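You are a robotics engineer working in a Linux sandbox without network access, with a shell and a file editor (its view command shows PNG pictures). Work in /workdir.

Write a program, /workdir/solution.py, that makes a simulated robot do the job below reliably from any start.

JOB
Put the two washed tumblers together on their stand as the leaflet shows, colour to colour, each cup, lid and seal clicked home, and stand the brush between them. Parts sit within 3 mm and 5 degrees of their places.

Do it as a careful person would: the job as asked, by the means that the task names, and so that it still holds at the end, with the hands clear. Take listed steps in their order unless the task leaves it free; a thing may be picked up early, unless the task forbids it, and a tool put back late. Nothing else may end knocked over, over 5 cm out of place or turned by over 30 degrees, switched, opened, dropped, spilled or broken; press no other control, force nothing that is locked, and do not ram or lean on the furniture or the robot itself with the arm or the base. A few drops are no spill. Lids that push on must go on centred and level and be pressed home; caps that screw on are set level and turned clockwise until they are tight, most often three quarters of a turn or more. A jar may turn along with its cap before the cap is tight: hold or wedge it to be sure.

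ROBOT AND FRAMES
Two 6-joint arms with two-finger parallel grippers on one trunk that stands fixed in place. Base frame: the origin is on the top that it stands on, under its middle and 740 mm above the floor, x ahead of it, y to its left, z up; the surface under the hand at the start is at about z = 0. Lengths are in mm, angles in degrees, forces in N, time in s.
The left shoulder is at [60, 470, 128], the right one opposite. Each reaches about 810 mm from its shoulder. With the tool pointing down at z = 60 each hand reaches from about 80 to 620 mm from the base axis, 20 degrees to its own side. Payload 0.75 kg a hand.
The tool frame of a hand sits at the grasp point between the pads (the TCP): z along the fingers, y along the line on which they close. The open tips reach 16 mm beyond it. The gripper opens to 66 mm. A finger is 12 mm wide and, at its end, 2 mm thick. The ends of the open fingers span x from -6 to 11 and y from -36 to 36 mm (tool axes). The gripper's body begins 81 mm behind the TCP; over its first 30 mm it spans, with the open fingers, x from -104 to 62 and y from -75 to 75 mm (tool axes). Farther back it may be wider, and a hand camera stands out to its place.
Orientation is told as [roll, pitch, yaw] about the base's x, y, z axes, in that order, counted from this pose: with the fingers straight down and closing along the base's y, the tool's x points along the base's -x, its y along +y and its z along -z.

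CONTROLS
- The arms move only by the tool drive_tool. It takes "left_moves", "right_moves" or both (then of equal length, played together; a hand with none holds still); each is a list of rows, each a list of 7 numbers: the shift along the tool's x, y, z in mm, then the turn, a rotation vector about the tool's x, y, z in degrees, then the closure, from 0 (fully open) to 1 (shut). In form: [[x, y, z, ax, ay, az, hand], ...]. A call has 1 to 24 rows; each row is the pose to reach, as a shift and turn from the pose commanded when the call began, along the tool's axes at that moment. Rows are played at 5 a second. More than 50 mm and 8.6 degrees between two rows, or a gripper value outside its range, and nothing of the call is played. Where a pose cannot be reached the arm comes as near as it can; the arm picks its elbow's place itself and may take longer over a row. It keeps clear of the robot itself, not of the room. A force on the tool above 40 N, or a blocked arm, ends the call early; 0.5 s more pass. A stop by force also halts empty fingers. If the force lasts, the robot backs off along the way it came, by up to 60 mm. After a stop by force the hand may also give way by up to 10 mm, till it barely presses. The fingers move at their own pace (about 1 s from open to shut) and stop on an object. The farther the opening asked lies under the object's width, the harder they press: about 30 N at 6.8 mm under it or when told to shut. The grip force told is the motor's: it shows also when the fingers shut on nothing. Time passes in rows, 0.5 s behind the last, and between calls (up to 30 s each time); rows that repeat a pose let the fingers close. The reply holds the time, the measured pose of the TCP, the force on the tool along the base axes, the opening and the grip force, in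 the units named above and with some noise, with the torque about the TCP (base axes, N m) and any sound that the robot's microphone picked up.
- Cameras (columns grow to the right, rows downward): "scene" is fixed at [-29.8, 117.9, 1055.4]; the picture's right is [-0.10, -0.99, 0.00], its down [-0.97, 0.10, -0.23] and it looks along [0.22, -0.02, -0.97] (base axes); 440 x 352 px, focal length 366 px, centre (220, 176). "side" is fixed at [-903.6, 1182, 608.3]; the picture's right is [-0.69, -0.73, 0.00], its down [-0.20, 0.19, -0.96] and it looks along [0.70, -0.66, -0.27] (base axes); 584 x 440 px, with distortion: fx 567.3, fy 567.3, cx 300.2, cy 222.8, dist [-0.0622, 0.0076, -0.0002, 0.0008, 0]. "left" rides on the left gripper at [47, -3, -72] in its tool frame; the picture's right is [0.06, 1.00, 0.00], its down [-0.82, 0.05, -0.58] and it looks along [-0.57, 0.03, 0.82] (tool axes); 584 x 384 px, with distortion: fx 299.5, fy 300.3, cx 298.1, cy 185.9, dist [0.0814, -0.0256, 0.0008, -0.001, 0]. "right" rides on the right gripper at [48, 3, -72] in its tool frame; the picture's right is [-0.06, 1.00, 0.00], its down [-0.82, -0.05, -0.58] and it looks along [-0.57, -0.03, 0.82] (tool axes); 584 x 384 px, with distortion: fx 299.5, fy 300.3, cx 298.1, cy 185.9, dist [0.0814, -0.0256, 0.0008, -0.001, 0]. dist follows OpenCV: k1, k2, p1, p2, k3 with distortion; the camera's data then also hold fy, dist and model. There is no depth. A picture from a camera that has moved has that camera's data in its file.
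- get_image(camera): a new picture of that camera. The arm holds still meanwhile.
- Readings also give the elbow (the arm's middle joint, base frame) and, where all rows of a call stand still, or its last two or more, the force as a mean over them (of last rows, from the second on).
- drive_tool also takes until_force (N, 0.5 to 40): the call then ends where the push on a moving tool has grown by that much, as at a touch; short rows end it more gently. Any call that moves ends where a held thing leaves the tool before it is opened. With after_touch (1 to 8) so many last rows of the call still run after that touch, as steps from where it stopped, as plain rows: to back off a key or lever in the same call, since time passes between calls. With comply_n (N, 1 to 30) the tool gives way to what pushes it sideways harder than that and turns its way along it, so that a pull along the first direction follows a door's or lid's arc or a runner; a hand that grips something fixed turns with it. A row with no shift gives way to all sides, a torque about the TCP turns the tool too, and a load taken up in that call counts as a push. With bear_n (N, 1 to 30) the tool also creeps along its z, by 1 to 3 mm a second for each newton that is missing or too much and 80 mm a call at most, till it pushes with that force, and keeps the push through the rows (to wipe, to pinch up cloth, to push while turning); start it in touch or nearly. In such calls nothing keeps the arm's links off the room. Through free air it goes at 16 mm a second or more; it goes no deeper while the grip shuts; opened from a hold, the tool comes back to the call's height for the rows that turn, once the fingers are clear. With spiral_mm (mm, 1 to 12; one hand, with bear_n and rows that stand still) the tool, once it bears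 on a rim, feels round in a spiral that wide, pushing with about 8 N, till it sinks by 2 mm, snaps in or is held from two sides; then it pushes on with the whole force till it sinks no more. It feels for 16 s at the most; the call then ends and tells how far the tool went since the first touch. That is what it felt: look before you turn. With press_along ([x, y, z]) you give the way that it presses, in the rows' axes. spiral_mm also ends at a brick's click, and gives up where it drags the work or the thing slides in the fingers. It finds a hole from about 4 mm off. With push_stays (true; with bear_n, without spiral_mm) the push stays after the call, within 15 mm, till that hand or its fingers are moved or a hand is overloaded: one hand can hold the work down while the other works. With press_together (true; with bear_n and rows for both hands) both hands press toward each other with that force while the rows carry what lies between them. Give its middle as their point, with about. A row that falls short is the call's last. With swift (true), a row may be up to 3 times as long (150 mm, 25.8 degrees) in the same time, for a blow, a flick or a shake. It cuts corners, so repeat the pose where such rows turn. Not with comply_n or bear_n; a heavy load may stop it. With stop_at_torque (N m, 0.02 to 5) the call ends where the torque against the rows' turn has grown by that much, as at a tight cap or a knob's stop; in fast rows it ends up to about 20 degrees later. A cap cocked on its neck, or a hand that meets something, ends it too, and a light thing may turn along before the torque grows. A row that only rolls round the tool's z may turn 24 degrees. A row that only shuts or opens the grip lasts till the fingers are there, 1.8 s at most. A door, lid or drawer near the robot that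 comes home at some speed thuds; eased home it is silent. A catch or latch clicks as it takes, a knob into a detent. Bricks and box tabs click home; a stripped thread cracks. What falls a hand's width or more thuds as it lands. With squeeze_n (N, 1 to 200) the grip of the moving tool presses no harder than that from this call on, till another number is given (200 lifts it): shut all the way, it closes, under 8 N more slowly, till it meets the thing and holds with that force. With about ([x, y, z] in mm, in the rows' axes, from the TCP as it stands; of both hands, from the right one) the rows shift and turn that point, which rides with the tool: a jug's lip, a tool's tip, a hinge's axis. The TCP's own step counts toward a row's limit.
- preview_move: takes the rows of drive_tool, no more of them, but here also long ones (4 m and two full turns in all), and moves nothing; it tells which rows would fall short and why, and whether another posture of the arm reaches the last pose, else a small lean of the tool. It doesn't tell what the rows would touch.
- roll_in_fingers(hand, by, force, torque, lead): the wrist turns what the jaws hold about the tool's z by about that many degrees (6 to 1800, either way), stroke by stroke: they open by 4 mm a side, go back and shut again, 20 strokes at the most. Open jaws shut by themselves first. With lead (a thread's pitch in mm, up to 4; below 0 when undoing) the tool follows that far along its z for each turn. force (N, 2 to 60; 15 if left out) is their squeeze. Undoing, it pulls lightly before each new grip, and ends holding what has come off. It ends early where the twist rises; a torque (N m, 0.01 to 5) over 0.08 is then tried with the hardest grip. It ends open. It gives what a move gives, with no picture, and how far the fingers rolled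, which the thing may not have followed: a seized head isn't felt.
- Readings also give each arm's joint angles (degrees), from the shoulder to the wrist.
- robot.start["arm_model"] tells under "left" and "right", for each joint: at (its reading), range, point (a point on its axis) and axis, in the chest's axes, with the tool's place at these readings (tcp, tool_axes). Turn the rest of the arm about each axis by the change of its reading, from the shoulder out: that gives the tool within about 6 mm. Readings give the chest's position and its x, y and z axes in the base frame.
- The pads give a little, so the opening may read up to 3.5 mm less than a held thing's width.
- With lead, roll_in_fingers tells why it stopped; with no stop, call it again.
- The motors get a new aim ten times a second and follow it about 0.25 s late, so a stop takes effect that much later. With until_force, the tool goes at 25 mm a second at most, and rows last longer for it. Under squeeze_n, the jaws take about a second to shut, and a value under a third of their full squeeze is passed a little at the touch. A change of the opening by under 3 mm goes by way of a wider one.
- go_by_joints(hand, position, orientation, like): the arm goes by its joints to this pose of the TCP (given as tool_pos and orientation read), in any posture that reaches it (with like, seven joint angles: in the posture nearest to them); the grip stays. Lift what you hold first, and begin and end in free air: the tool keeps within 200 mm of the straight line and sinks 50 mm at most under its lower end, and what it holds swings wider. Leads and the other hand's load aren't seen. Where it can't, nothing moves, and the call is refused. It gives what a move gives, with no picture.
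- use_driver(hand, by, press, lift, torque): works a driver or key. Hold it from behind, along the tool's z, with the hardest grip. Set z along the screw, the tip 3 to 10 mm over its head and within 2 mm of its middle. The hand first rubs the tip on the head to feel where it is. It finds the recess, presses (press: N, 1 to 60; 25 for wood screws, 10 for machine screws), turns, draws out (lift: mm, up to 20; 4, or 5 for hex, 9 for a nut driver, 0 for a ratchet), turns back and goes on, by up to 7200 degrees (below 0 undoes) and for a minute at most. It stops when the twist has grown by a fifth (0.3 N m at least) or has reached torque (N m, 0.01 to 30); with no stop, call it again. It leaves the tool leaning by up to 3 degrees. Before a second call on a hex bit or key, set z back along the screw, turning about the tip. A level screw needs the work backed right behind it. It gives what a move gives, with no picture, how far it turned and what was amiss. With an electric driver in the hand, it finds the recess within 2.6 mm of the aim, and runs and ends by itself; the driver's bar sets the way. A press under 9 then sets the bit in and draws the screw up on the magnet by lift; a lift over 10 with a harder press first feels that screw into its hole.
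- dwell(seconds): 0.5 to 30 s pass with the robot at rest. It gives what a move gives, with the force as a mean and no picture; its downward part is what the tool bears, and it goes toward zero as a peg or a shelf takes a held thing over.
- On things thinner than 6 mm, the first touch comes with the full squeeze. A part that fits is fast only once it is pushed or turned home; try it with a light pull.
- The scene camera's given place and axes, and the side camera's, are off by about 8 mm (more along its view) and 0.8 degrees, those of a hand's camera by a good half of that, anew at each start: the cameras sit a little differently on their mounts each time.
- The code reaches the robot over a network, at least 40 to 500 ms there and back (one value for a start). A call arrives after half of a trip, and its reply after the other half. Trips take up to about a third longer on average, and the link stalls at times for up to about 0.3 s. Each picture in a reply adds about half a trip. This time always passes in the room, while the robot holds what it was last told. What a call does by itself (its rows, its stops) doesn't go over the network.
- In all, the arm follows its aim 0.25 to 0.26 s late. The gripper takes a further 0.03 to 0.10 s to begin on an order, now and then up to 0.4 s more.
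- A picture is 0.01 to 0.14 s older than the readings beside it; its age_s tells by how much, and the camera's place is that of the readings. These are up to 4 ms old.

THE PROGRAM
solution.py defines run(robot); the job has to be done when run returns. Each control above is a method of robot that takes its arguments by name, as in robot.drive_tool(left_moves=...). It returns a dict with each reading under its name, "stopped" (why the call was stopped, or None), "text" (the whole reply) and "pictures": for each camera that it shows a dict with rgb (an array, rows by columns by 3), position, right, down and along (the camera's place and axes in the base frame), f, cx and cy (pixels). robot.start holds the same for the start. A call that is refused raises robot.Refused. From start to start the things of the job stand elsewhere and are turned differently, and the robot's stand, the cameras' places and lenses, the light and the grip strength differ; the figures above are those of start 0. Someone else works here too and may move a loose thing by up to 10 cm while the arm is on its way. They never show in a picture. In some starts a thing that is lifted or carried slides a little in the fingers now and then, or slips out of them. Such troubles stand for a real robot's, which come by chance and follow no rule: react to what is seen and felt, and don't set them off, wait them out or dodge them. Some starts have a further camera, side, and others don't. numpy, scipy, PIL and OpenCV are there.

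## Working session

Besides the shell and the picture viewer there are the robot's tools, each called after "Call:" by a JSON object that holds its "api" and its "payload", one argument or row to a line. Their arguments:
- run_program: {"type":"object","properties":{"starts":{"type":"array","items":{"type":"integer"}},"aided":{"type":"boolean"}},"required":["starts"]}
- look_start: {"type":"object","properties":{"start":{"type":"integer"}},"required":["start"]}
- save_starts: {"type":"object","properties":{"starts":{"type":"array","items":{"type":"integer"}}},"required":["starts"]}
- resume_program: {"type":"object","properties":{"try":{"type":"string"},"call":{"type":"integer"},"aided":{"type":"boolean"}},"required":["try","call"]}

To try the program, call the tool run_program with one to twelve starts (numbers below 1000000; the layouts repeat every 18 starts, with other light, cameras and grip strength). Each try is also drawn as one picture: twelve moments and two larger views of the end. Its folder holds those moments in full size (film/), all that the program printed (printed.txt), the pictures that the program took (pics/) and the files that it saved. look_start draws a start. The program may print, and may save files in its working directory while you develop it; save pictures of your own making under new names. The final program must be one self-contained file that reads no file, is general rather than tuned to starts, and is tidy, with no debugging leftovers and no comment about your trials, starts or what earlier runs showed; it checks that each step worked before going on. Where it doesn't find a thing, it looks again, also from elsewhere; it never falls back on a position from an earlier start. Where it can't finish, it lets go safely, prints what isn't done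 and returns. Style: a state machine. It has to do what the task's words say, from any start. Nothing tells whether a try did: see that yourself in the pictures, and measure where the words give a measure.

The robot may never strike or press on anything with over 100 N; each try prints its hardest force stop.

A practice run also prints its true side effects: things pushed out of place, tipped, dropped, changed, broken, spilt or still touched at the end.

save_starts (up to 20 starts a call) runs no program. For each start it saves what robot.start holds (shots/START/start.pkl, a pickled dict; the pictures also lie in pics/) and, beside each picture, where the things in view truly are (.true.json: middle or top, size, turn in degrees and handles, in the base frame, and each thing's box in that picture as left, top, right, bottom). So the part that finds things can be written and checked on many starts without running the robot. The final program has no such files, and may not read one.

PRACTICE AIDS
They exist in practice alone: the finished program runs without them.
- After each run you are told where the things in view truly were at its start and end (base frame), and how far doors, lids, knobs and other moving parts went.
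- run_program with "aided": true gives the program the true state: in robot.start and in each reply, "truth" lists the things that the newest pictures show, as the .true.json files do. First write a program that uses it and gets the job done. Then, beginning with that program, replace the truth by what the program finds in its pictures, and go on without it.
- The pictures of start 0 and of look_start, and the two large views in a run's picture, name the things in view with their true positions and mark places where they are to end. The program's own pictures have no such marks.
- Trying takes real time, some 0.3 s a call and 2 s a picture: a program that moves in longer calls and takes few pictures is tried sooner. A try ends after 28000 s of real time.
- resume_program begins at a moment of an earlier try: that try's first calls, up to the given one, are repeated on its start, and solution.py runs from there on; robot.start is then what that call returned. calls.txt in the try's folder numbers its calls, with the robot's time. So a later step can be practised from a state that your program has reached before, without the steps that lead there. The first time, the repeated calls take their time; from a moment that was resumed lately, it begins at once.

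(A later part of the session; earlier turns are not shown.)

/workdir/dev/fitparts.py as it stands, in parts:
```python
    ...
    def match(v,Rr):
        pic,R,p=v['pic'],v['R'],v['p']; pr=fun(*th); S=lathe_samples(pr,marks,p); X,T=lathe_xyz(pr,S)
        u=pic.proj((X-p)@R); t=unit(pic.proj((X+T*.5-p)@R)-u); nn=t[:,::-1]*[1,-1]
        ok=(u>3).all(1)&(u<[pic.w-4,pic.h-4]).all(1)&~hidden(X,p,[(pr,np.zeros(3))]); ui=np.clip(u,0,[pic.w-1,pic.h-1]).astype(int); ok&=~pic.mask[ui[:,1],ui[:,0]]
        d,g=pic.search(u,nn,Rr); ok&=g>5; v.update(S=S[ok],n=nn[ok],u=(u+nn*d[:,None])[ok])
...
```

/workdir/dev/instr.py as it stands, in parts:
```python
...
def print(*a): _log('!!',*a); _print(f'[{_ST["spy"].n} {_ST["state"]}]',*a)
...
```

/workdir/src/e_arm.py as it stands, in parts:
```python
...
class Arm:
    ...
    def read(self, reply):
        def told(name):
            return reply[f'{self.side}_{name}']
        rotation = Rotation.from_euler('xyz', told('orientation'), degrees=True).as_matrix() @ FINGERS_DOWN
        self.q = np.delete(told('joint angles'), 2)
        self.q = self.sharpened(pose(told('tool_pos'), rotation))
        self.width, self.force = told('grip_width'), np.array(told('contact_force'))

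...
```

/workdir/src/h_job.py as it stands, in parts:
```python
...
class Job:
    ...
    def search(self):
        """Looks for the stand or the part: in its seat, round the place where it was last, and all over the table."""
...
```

```bash
cd /workdir && cp -r src /tmp/src_v3 && ls runs/022_start2 | head -30 && for s in 2 6 7 8 9 10 11 12 13 14 16 17; do echo -n "start $s: "; python3 - <<EOF
import re
t=open('runs/022_start$s/log.txt').read()
print('snap',len(re.findall(r'snap',t,re.I)),'pop',len(re.findall(r'pop',t,re.I)))
EOF
done; grep -n -i "snap\|pop" runs/022_start2/log.txt | head -40; cat dev/instr.py
```

```text
calls.txt
end.pkz
film
film.png
log.pkl
log.txt
look_001.pkz
look_002.pkz
look_003.pkz
look_004.pkz
look_005.pkz
look_006.pkz
look_007.pkz
look_008.pkz
look_009.pkz
look_010.pkz
look_011.pkz
look_012.pkz
look_013.pkz
look_014.pkz
look_015.pkz
look_016.pkz
look_017.pkz
look_018.pkz
look_019.pkz
look_020.pkz
look_021.pkz
look_022.pkz
look_023.pkz
look_024.pkz
start 2: snap 9 pop 3
start 6: snap 7 pop 1
start 7: snap 7 pop 1
start 8: snap 9 pop 3
start 9: snap 8 pop 2
start 10: snap 8 pop 2
start 11: snap 7 pop 1
start 12: snap 11 pop 5
start 13: snap 9 pop 3
start 14: snap 7 pop 1
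start 16: snap 8 pop 2
start 17: snap 9 pop 3
120:      #116 t162 l z119.0 F[-1.4, 0.5, 6.7] w56.9 true [330, -38, 69] t1 rel [1, 0, 0]  SNAP
162:      #152 t213 r z121.7 F[-2.6, -2.9, 6.7] w56.4 true [342, -149, 69] t0 rel [0, 0, 0]  SNAP
201:      #185 t255 l z140.0 F[-0.3, 0.1, 10.2] w57.8 true [328, -37, 123] t0 rel [0, 0, 0]  SNAP, POP
224:      #203 t277 l z119.0 F[0.3, -2.1, 4.7] w56.6 true [328, -36, 69] t1  SNAP
250:      #225 t312 r z139.9 F[-0.2, -0.2, 13.3] w57.8 true [343, -148, 123] t0 rel [0, 0, 0]  SNAP, POP
265:      #236 t328 r z117.6 F[-0.1, -0.7, 7.4] w57.1 true [343, -148, 69] t0  SNAP
298:      #265 t369 l z155.2 F[-0.6, 2.1, -3.3] w25.2 true [328, -36, 136] t1 rel [0, 0, -1]  SNAP
328:      #292 t411 r z155.0 F[0.3, 0.5, 7.2] w25.9 true [343, -148, 136] t1 rel [0, 0, 0]  SNAP, POP
343:      #304 t429 r z118.7 F[-1.6, -1.5, 4.5] w57.1 true [342, -149, 69] t0  SNAP


# ======== dev instrumentation ========
import pickle,time,io,os,zlib
np.set_printoptions(precision=2,suppress=True,linewidth=200)
TRUTH={'stand':'tumbler stand','leaflet':'leaflet','brush':'straw brush'}
for _c in COLOURS:
    for _k,_n in dict(boot='silicone boot',cup='tumbler',lid='tumbler lid',seal='straw seal',straw='straw').items(): TRUTH[f'{_c} {_k}']=f'{_c} {_n}'
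_NS=globals()
class _P(pickle.Pickler):
    def persistent_id(s,o):
        if isinstance(o,type) and _NS.get(o.__name__) is o and o.__module__==_NS['__name__']: return ('cls',o.__name__)
        if isinstance(o,_Spy): return ('robot',)
class _Spy:
    def __init__(s,robot): s._r=robot; s.start=robot.start; s.Refused=robot.Refused; s.n=0; s.clock=0; s.truth={}; s.log=[]; s.note(robot.start)
    def note(s,r):
        s.clock=r.get('clock',s.clock)
        if 'truth' in r:
            t=r['truth']; s.truth={x['name']:x for x in (t['things'] if isinstance(t,dict) else t)}
    def __getattr__(s,k):
        f=getattr(s._r,k)
        def g(**kw):
            s.n+=1; r=f(**kw); s.note(r); s.log.append((s.n,k,kw,{a:b for a,b in r.items() if a!='pictures'}))
            if k!='get_image':
                side='left' if 'left_moves' in kw or kw.get('hand')=='left' else 'right'; job=s.job; ex=''
                if job.part and TRUTH[job.part.name] in s.truth:
                    t=s.truth[TRUTH[job.part.name]]; ex=f"true {[int(v) for v in t['centre']]} t{t['tilt']}"
                    if job.arm and job.arm.held and job.arm.side==side and _ST['state'] in('aim','insert','release'):
                        ex+=f' rel {_rel(job,s)}'
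                if _ST['state'] in LOUD or r['stopped'] or r.get('heard'):
                    _log(f'      #{s.n} t{s.clock:.0f} {side[0]} z{r[side+"_tool_pos"][2]:.1f} F{r[side+"_contact_force"]} w{r[side+"_grip_width"]} {ex} {r["stopped"] or ""} {str(r.get("heard","")).upper()}')
            elif r.get('heard'): _log('      HEARD in picture',r['heard'])
            return r
        return g
_ST={'n':0,'state':''}
_F=open('log.txt','w')
_print=print
def _log(*a): _print(*a,file=_F,flush=True)
def print(*a): _log('!!',*a); _print(f'[{_ST["spy"].n} {_ST["state"]}]',*a)
def _bottom(t,h):
    return np.array(t['centre'])
def _rel(job,spy):
    """true middle of the part relative to its true place"""
    p=job.part; sup=job.planner.support(p); a,b=spy.truth.get(TRUTH[p.name]),spy.truth.get(TRUTH[sup.name])
    if not(a and b): return ''
    if sup.kind=='stand': at=np.array(b['centre'])*[1,1,0]+turn(2,b['yaw'])@(RING_AT[p.colour] if p.colour else TUBE_AT)
    else: at=np.array(b['centre'])+UP*(HANDLING[p.kind].seat-sup.shape.height/2)
    return np.round(np.array(a['centre'])-UP*p.shape.height/2-at).astype(int).tolist()
def _snap(job,name,extra=None):
    b=io.BytesIO(); _P(b).dump((job,extra)); open(name,'wb').write(zlib.compress(b.getvalue(),1))
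def overlay(scene,arm,data,fits,scale=1,label=''):
    im=cv2.resize(data['rgb'][::-1,::-1,::-1],None,fx=scale,fy=scale,interpolation=cv2.INTER_CUBIC).copy(); view=scene.view(arm); W=arm.lens.size-1
    cs,_=cv2.findContours(view.mask[::-1,::-1].copy(),cv2.RETR_LIST,cv2.CHAIN_APPROX_SIMPLE); cv2.drawContours(im,[(c*scale).astype(np.int32) for c in cs],-1,(90,90,0),1)
    for t in scene.things:
        if not t.known: continue
        pts,_,_,sh=view.edges(t,t.frame())
        if not len(pts): continue
        u=(W-arm.lens.project(apply(inverse(view.camera)@t.frame(),pts))+.5)*scale-.5; f=fits.get(t); col=(255,0,255) if f else (0,0,255) if t.missed else (0,255,255)
        for p in u: cv2.circle(im,tuple(np.round(p*16).astype(int).tolist()),8,col,-1,cv2.LINE_AA,4)
        cv2.putText(im,t.kind[:3]+(f' {f.edge*100:.0f}/{f.paint*100:.0f}/{f.shown*100:.0f}' if f else ''),tuple(np.clip(u.min(0)-[0,3],[0,10],None).astype(int).tolist()),0,.38,(0,255,0),1,cv2.LINE_AA)
    if scene.leaflet.frame is not None:
        f=apply(inverse(view.camera),scene.leaflet.face()[[0,1,3,2]])
        for a,b in zip(f,np.roll(f,1,0)):
            P=np.linspace(a,b,40); P=P[P[:,2]>30]
            for p in (W-arm.lens.project(P))*scale: cv2.circle(im,tuple(np.clip(p,-99,9999).astype(int).tolist()),1,(255,255,0),-1)
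    cv2.putText(im,label,(4,im.shape[0]-5),0,.45,(0,255,255),1,cv2.LINE_AA)
    return im
def _short(t): return t.colour[:1]+t.kind[:3]
def run(robot):
    spy=_ST['spy']=_Spy(robot); job=spy.job=Job(spy); st=_ST; look=Scene.look; t00=time.process_time(); first=dict(spy.truth)
    def mylook(scene,arm,data=None,*a,**k):
        data=data or scene.link.call('get_image',camera=arm.side)['pictures'][arm.side]; st['n']+=1; n=st['n']
        _snap(job,f'look_{n:03d}.pkz',(arm.side,data,a,k,spy.truth)); t0=time.process_time()
        fits=look(scene,arm,data,*a,**k); dt=time.process_time()-t0
        cv2.imwrite(f'ov_{n:03d}.jpg',overlay(scene,arm,data,fits,1,f'{n} {arm.side} {st["state"]} {job.part.name if job.part else ""}'),[1,92])
        out=[]
        for t in scene.things:
            if t in fits or (t.known and t.missed):
                e=np.round(t.middle()-spy.truth[TRUTH[t.name]]['centre']).astype(int).tolist() if TRUTH[t.name] in spy.truth else ''
                out.append(f'{_short(t)}:'+(f'{fits[t].score*100:.0f}' if t in fits else 'MISS')+str(e).replace(' ',''))
        _log(f'    look {n} {arm.side} {dt:.1f}s',' '.join(out))
        return fits
    Scene.look=mylook
    def wrap(name):
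        f=getattr(Job,name)
        def g(s):
            st['state']=name; ex=''
            if name=='approach': ex=f'{s.arm.side} lean {s.plan.lean} cost {s.plan.cost:.0f} spot {None if s.plan.spot is None else s.plan.spot[:2,3]}'
            if name in('release','insert') and s.arm.held:
                fr=s.arm.frame()@s.part.local; ex=f"est {fr[:3,3]-s.destination()[0][:3,3]} axis {np.degrees(fr[:2,2])} true {_rel(s,spy)}"
            if name in('lift','tighten'): ex=f"pad off {apply(s.arm.frame(),PAD)-apply(s.pick_frame(),PAD)}"
            if name=='choose' and s.part and s.planner.seated(s.part): ex=f'true {_rel(s,spy)} home {s.part in s.home} doubted {[p.name for p in s.doubted]}'
            _log(f'  [{spy.n} t{spy.clock:.0f}] {name} {s.part.name if s.part else ""} {ex}')
            return f(s)
        g.__name__=name; setattr(Job,name,g)
    for name in STATES:
        if hasattr(Job,name): wrap(name)
    try: job.run()
    finally:
        pickle.dump(spy.log,open('log.pkl','wb')); _snap(job,'end.pkz'); print('cpu',round(time.process_time()-t00),'clock',spy.clock,'looks',st['n'])
STATES='survey choose search prepare approach grasp tighten lift carry aim insert release check recover withdraw let_go inspect finish'.split()
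LOUD=('insert','grasp','release','tighten','aim','lift')
```

View /workdir/runs/022_start2/film.png

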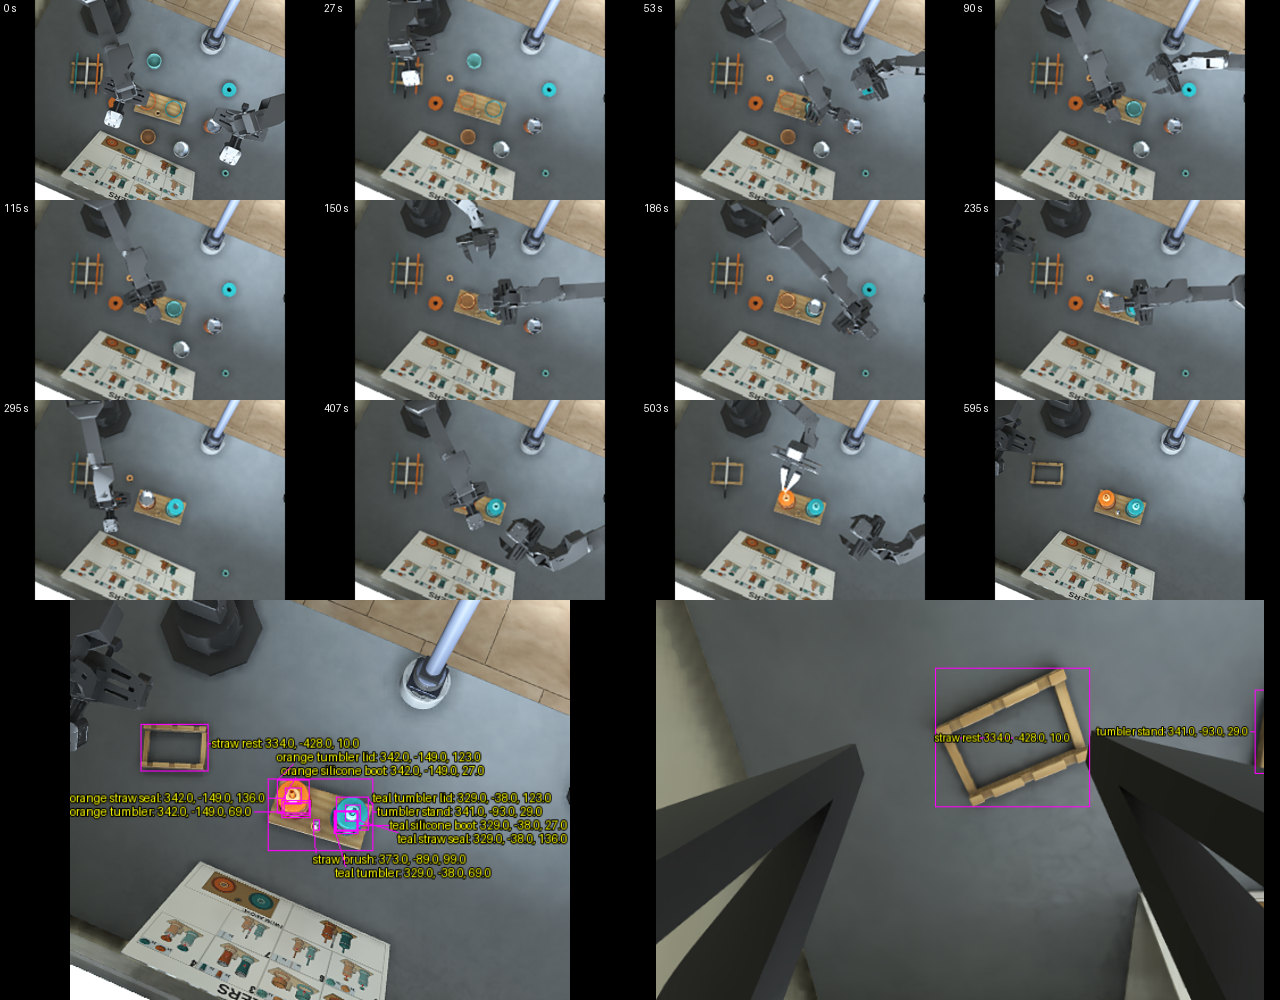

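```bash
cd /workdir && cat > dev/sounds.py <<'EOF'
import sys,re,glob
for d in sys.argv[1:]:
    st=''; out=[]
    for l in open(d+'/log.txt'):
        m=re.match(r'  \[(\d+) t\d+\] (\w+) (\w+)? ?(\w+)?',l)
        if m: st=m.group(2)[:3]+':'+(m.group(3) or '')[:1]+(m.group(4) or '')[:3]
        if 'SNAP' in l or 'POP' in l or 'THUD' in l:
            f=re.search(r'F\[.*?, .*?, (.*?)\]',l); s=''.join(w[0] for w in re.findall('SNAP|POP|THUD',l))
            out.append(f'{st}={s}({float(f.group(1)):.0f})' if f else f'{st}={s}')
    print(d.split('/')[-1],' '.join(out))
EOF
python3 dev/sounds.py runs/022_start{2,6,7,8,9,10,11,12,13,14,16,17}
```

```text
022_start2 ins:tcup=S(7) ins:ocup=S(7) ins:tlid=SP(10) tig:tcup=S(5) ins:olid=SP(13) gra:ocup=S(7) ins:tsea=S(-3) ins:osea=SP(7) gra:ocup=S(4)
022_start6 ins:tcup=S(6) ins:ocup=S(11) ins:tlid=SP(13) tig:tcup=S(2) tig:olid=S(0) ins:tsea=S(3) ins:osea=S(6)
022_start7 ins:tcup=S(8) ins:ocup=S(7) tig:tlid=S(-1) ins:olid=S(17) ins:tsea=S(4) ins:osea=SP(8) gra:ocup=S(6)
022_start8 ins:tcup=S(7) ins:ocup=S(10) ins:tlid=S(15) ins:olid=SP(10) gra:ocup=S(4) ins:tsea=SP(11) gra:tcup=S(8) ins:osea=SP(13) gra:ocup=S(7)
022_start9 ins:tcup=S(-2) ins:ocup=S(4) ins:tlid=SP(8) tig:tcup=S(2) tig:olid=S(0) ins:tsea=S(3) ins:osea=SP(8) gra:ocup=S(1)
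022_start10 ins:tcup=S(7) ins:ocup=S(5) ins:tlid=SP(13) gra:tcup=S(8) ins:olid=SP(13) gra:ocup=S(8) ins:tsea=S(4) ins:osea=S(4)
022_start11 ins:tcup=S(4) ins:ocup=S(10) ins:tlid=SP(12) gra:tcup=S(4) ins:olid=S(12) ins:tsea=S(4) ins:osea=S(3)
022_start12 ins:tcup=S(6) ins:ocup=S(6) ins:tlid=SP(10) gra:tcup=S(6) ins:olid=SP(12) gra:ocup=S(6) ins:tsea=SP(6) rel:tsea=P(-0) gra:tcup=S(7) gra:tlid=P(3) gra:tcup=S(2) tig:tsea=S(-0) ins:osea=S(1)
022_start13 ins:tcup=S(3) ins:ocup=S(4) ins:tlid=SP(9) tig:tcup=S(2) ins:olid=S(8) rel:olid=P(2) gra:ocup=S(6) ins:tsea=S(4) ins:osea=SP(11) gra:ocup=S(7)
022_start14 ins:tcup=S(4) ins:ocup=S(11) ins:tlid=S(15) rel:tlid=P(-0) gra:tcup=S(8) ins:olid=S(13) ins:tsea=S(4) ins:osea=S(3)
022_start16 ins:tcup=S(8) ins:ocup=S(10) ins:tlid=SP(10) tig:tcup=S(2) ins:olid=S(11) rel:olid=P(-2) gra:ocup=S(6) ins:tsea=S(4) ins:osea=S(4)
022_start17 ins:tcup=S(7) ins:ocup=S(8) tig:tlid=S(-2) ins:olid=SP(9) gra:ocup=S(3) ins:tsea=S(4) ins:osea=S(-1) rel:osea=P(-0) tig:olid=P(5) gra:ocup=S(4) gra:osea=S(5)
```

```bash
cd /workdir && grep -n "^  \[" runs/022_start17/log.txt | awk '{print $2,$3,$4,$5,$6}' | awk '{split($1,a,"["); if(NR>1 && a[2]-p>12) print prev, "calls", a[2]-p; p=a[2]; prev=$0}'
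```

```text
[0 t0] survey teal boot calls 18
[98 t136] insert teal cup calls 14
[159 t202] insert teal lid calls 13
```

```bash
cd /workdir && grep -n "^  \[" runs/022_start17/log.txt | awk '{printf "%s %s %s%s | ", $2,$4,substr($5,1,1),$6}' | fold -w 220; echo; awk '/insert orange seal/{f=1} f' runs/022_start17/log.txt | head -90 | cut -c1-200
```

```text
[0 survey tboot | [18 choose tboot | [18 prepare tboot | [18 approach tboot | [20 grasp tboot | [23 lift tboot | [24 carry tboot | [26 aim tboot | [32 insert tboot | [38 release tboot | [41 check tboot | [43 choose tboot
 | [43 prepare oboot | [44 approach oboot | [46 grasp oboot | [52 lift oboot | [53 carry oboot | [55 aim oboot | [65 insert oboot | [74 release oboot | [77 check oboot | [79 choose oboot | [79 prepare tcup | [80 approach
 tcup | [82 grasp tcup | [85 lift tcup | [86 carry tcup | [88 aim tcup | [98 insert tcup | [112 release tcup | [115 check tcup | [117 choose tcup | [117 prepare ocup | [117 approach ocup | [119 grasp ocup | [122 lift ocu
p | [123 carry ocup | [124 aim ocup | [132 insert ocup | [138 release ocup | [141 check ocup | [143 choose ocup | [143 prepare tlid | [143 approach tlid | [145 grasp tlid | [149 lift tlid | [150 carry tlid | [151 aim tli
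d | [159 insert tlid | [172 release tlid | [175 check tlid | [177 choose tlid | [177 prepare tlid | [177 approach tlid | [179 grasp tlid | [183 tighten tlid | [195 choose tlid | [195 prepare tlid | [195 approach tlid | [
197 grasp tlid | [200 tighten tlid | [212 choose tlid | [212 prepare tlid | [212 approach tlid | [214 grasp tlid | [218 tighten tlid | [230 choose tlid | [230 prepare tlid | [230 approach tlid | [232 grasp tlid | [240 ti
ghten tlid | [252 choose tlid | [252 prepare tlid | [252 approach tlid | [254 grasp tlid | [257 tighten tlid | [269 choose tlid | [269 prepare tlid | [269 approach tlid | [271 grasp tlid | [280 tighten tlid | [292 choose
 tlid | [292 prepare tlid | [292 approach tlid | [294 grasp tlid | [297 tighten tlid | [309 choose tlid | [309 prepare tlid | [309 approach tlid | [311 grasp tlid | [315 tighten tlid | [327 choose tlid | [327 prepare oli
d | [327 approach olid | [329 grasp olid | [336 lift olid | [337 carry olid | [340 aim olid | [350 insert olid | [360 release olid | [363 check olid | [365 choose olid | [365 prepare ocup | [365 approach ocup | [367 gras
p ocup | [371 tighten ocup | [374 choose ocup | [374 prepare tseal | [374 approach tseal | [377 grasp tseal | [382 lift tseal | [383 carry tseal | [386 aim tseal | [395 insert tseal | [399 release tseal | [402 check tsea
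l | [404 choose tseal | [404 prepare oseal | [404 approach oseal | [407 grasp oseal | [410 lift oseal | [411 carry oseal | [415 aim oseal | [421 insert oseal | [426 release oseal | [429 check oseal | [431 choose oseal | 
[431 prepare ocup | [431 approach ocup | [434 grasp ocup | [437 tighten ocup | [447 choose ocup | [447 prepare olid | [447 approach olid | [449 grasp olid | [452 tighten olid | [464 choose olid | [464 prepare ocup | [464
 approach ocup | [466 grasp ocup | [469 tighten ocup | [472 choose ocup | [472 prepare oseal | [472 approach oseal | [475 grasp oseal | [480 tighten oseal | [483 choose oseal | [483 prepare tstraw | [483 approach tstraw 
| [486 grasp tstraw | [489 lift tstraw | [490 carry tstraw | [493 aim tstraw | [503 insert tstraw | [513 release tstraw | [516 check tstraw | [518 choose tstraw | [518 prepare ostraw | [518 approach ostraw | [521 grasp o
straw | [529 lift ostraw | [530 carry ostraw | [533 aim ostraw | [543 insert ostraw | [554 release ostraw | [557 check ostraw | [559 choose ostraw | [559 prepare b | [559 approach bright | [562 grasp b | [566 lift bpad |
 [567 carry b | [571 aim b | [577 insert best | [587 release best | [590 check b | [592 choose btrue | [592 inspect b | [596 finish b | 
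  [421 t488] insert orange seal est [ 0.12  0.43 11.49] axis [ 0.07 -0.05] true [1, 1, 11]
      #422 t489 r z160.3 F[3.1, 5.0, 0.7] w25.8 true [418, -15, 143] t0 rel [1, 0, 7]  
      #423 t490 r z158.1 F[3.7, 3.3, 0.4] w25.8 true [418, -15, 141] t0 rel [1, 0, 5]  
      #424 t491 r z154.0 F[3.2, 4.7, 0.8] w25.8 true [417, -15, 137] t0 rel [0, 0, 1]  
      #425 t492 r z153.8 F[3.4, 3.9, 1.7] w25.8 true [418, -14, 137] t1 rel [0, 0, 1]  
      #426 t493 r z152.7 F[1.0, 1.1, -1.3] w25.8 true [417, -15, 136] t1 rel [0, 0, 0]  SNAP
  [426 t493] release orange seal est [ 0.04 -0.06  0.35] axis [-0.28 -0.87] true [0, 0, 0]
      #427 t494 r z152.7 F[1.3, 0.1, -0.3] w25.8 true [417, -15, 136] t1  POP
      #428 t495 r z152.8 F[0.3, 1.2, 0.3] w45.8 true [417, -15, 136] t0  
      #429 t496 r z182.6 F[0.0, 0.2, -1.7] w45.8 true [417, -15, 136] t0  
  [429 t496] check orange seal 
    look 74 left 0.3s sta:74[-4,0,5] tboo:82[-5,0,0] oboo:85[-5,-1,0] tcup:90[-5,0,0] ocup:87[-5,-1,0] tlid:100[-5,0,-1] olid:100[-5,-1,0] osea:100[-4,0,0]
    look 75 right 0.2s olid:97[-5,-1,1] osea:97[-4,0,0]
  [431 t496] choose orange seal true [-1, -1, 0] home True doubted ['orange cup']
  [431 t496] prepare orange cup 
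  [431 t496] approach orange cup right lean 20 cost 3 spot None
    look 76 right 0.2s olid:99[-5,-1,1] osea:96[-4,0,0]
  [434 t500] grasp orange cup 
      #435 t501 r z165.8 F[3.8, 4.2, 0.4] w65.8 true [418, -14, 69] t0  
      #436 t503 r z113.7 F[0.0, 1.8, 1.5] w65.8 true [418, -14, 69] t0  
      #437 t505 r z113.3 F[-2.4, -2.9, 1.3] w57.1 true [418, -15, 69] t0  
  [437 t505] tighten orange cup pad off [ 0.62 -1.26 -2.73]
      #438 t506 r z113.2 F[-0.7, -0.8, 3.9] w57.1 true [418, -14, 69] t0  
      #439 t506 r z113.2 F[0.5, 1.6, 9.1] w57.1 true [418, -14, 69] t0  
      #440 t507 r z113.1 F[-0.3, 0.6, 11.9] w57.1 true [418, -14, 69] t0  
      #441 t508 r z113.1 F[0.1, 0.3, 13.8] w57.1 true [418, -14, 69] t0  
      #442 t509 r z113.0 F[1.1, -0.3, 15.1] w57.1 true [418, -14, 69] t0  
      #443 t509 r z113.0 F[3.0, 3.0, 15.9] w57.1 true [418, -14, 69] t0  
      #444 t510 r z113.0 F[1.0, 1.6, 18.1] w57.1 true [418, -14, 69] t0  
      #445 t511 r z113.5 F[2.2, 2.3, -0.7] w57.1 true [418, -14, 69] t0  
      #446 t512 r z113.6 F[0.1, 0.0, -0.1] w66.1 true [418, -14, 69] t0  
      #447 t514 r z181.6 F[-3.5, -3.8, -1.3] w66.1 true [418, -14, 69] t0  
  [447 t514] choose orange cup true [0, 0, 0] home True doubted ['orange lid']
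  [447 t514] prepare orange lid 
  [447 t514] approach orange lid right lean 20 cost 3 spot None
    look 77 right 0.2s olid:95[-5,0,1] osea:93[-5,0,0]
  [449 t516] grasp orange lid 
      #450 t518 r z169.0 F[1.1, -0.1, 1.0] w66.1 true [418, -14, 123] t0  
      #451 t519 r z139.7 F[0.3, 0.2, 1.4] w66.1 true [418, -14, 123] t0  
      #452 t520 r z138.9 F[-1.1, -0.8, 3.3] w57.7 true [418, -14, 123] t0  
  [452 t520] tighten orange lid pad off [ 0.58 -0.29  0.54]
      #453 t521 r z138.6 F[-0.5, -2.5, 4.9] w57.7 true [418, -14, 123] t0  POP
      #454 t522 r z138.6 F[-1.0, -1.0, 7.0] w57.7 true [418, -14, 123] t0  
      #455 t523 r z138.6 F[1.1, 1.2, 10.2] w57.7 true [418, -14, 123] t0  
      #456 t524 r z138.5 F[-1.0, -1.3, 11.3] w57.7 true [418, -14, 123] t0  
      #457 t524 r z138.4 F[0.5, -0.7, 15.6] w57.7 true [418, -14, 123] t0  
      #458 t525 r z138.4 F[1.4, 2.3, 17.6] w57.7 true [418, -14, 123] t0  
      #459 t526 r z138.2 F[0.0, -1.9, 15.4] w57.7 true [417, -15, 123] t0  
      #460 t527 r z138.1 F[0.6, -0.2, 18.1] w57.7 true [417, -15, 123] t0  
      #461 t527 r z138.1 F[0.5, 0.2, 19.0] w57.7 true [417, -15, 123] t0  
      #462 t529 r z138.7 F[-0.7, -1.6, -0.3] w57.7 true [417, -15, 123] t0  
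      #463 t530 r z138.9 F[-2.5, -0.9, -0.6] w66.1 true [417, -14, 123] t0  
      #464 t531 r z183.7 F[-2.9, -4.3, -1.0] w66.1 true [417, -14, 123] t0  
  [464 t531] choose orange lid true [0, 0, -1] home True doubted ['orange seal', 'orange cup']
  [464 t531] prepare orange cup 
  [464 t531] approach orange cup right lean 20 cost 3 spot None
    look 78 right 0.2s olid:100[-4,-1,1] osea:95[-4,-1,0]
  [466 t533] grasp orange cup 
      #467 t534 r z167.5 F[3.4, 4.2, 0.8] w66.1 true [417, -14, 69] t0  
      #468 t536 r z115.9 F[0.1, 0.6, 1.8] w66.1 true [417, -14, 69] t0  
      #469 t538 r z115.9 F[-0.8, -1.5, 4.3] w57.4 true [417, -14, 69] t1  SNAP
  [469 t538] tighten orange cup pad off [-0.15 -0.12 -0.34]
      #470 t538 r z116.1 F[-0.8, -0.8, -2.2] w57.4 true [417, -15, 69] t0  
      #471 t540 r z116.5 F[-0.9, -1.3, 0.1] w66.1 true [417, -14, 69] t0  
      #472 t541 r z184.8 F[-2.8, -3.8, -1.2] w66.1 true [417, -14, 69] t0  
  [472 t541] choose orange cup true [0, 0, 0] home True doubted ['orange seal']
  [472 t541] prepare orange seal 
  [472 t541] approach orange seal right lean 20 cost 3 spot None
    look 79 right 0.2s olid:99[-4,-1,1] osea:94[-5,0,0]
  [475 t544] grasp orange seal 
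      #476 t546 r z171.1 F[3.0, 4.2, 1.0] w46.1 true [417, -15, 136] t0  
      #477 t547 r z170.7 F[2.5, 4.6, 0.2] w46.1 true [417, -15, 136] t0  
      #478 t548 r z169.5 F[2.4, 3.5, 1.2] w46.1 true [417, -15, 136] t0  
      #479 t549 r z153.7 F[-0.6, -0.8, 1.6] w46.1 true [417, -15, 136] t0  
      #480 t550 r z153.0 F[0.8, 0.1, 4.9] w25.8 true [417, -14, 136] t0  SNAP
  [480 t550] tighten orange seal pad off [ 0.17 -0.41 -1.7 ]
      #481 t551 r z152.9 F[0.8, 1.1, -2.0] w25.8 true [417, -15, 136] t0  
      #482 t553 r z153.1 F[1.5, 0.8, 0.0] w45.8 true [417, -15, 136] t0  
      #483 t554 r z189.6 F[-2.3, -2.1, -2.0] w45.8 true [417, -15, 136] t0  
  [483 t554] choose orange seal true [0, 0, 0] home True doubted []
  [483 t554] prepare teal straw 
  [483 t554] approach teal straw right lean 70 cost 8 spot None
    look 80 right 0.2s tstr:89[-8,0,1] ostr:86[-7,0,1] bru:90[-7,0,1]
  [486 t560] grasp teal straw 
      #487 t562 r z42.3 F[1.3, 0.2, 0.8] w27.8 true [315, -450, 18] t90  
      #488 t563 r z23.7 F[0.8, 0.3, 0.3] w27.8 true [315, -450, 18] t90  
      #489 t564 r z23.1 F[2.1, 0.3, 3.2] w6.7 true [314, -450, 18] t90  
  [489 t564] lift teal straw pad off [-0.52  0.44 -0.86]
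      #490 t566 r z58.2 F[-0.1, 0.2, -1.8] w6.7 true [316, -449, 52] t89  
  [490 t566] carry teal straw 
```

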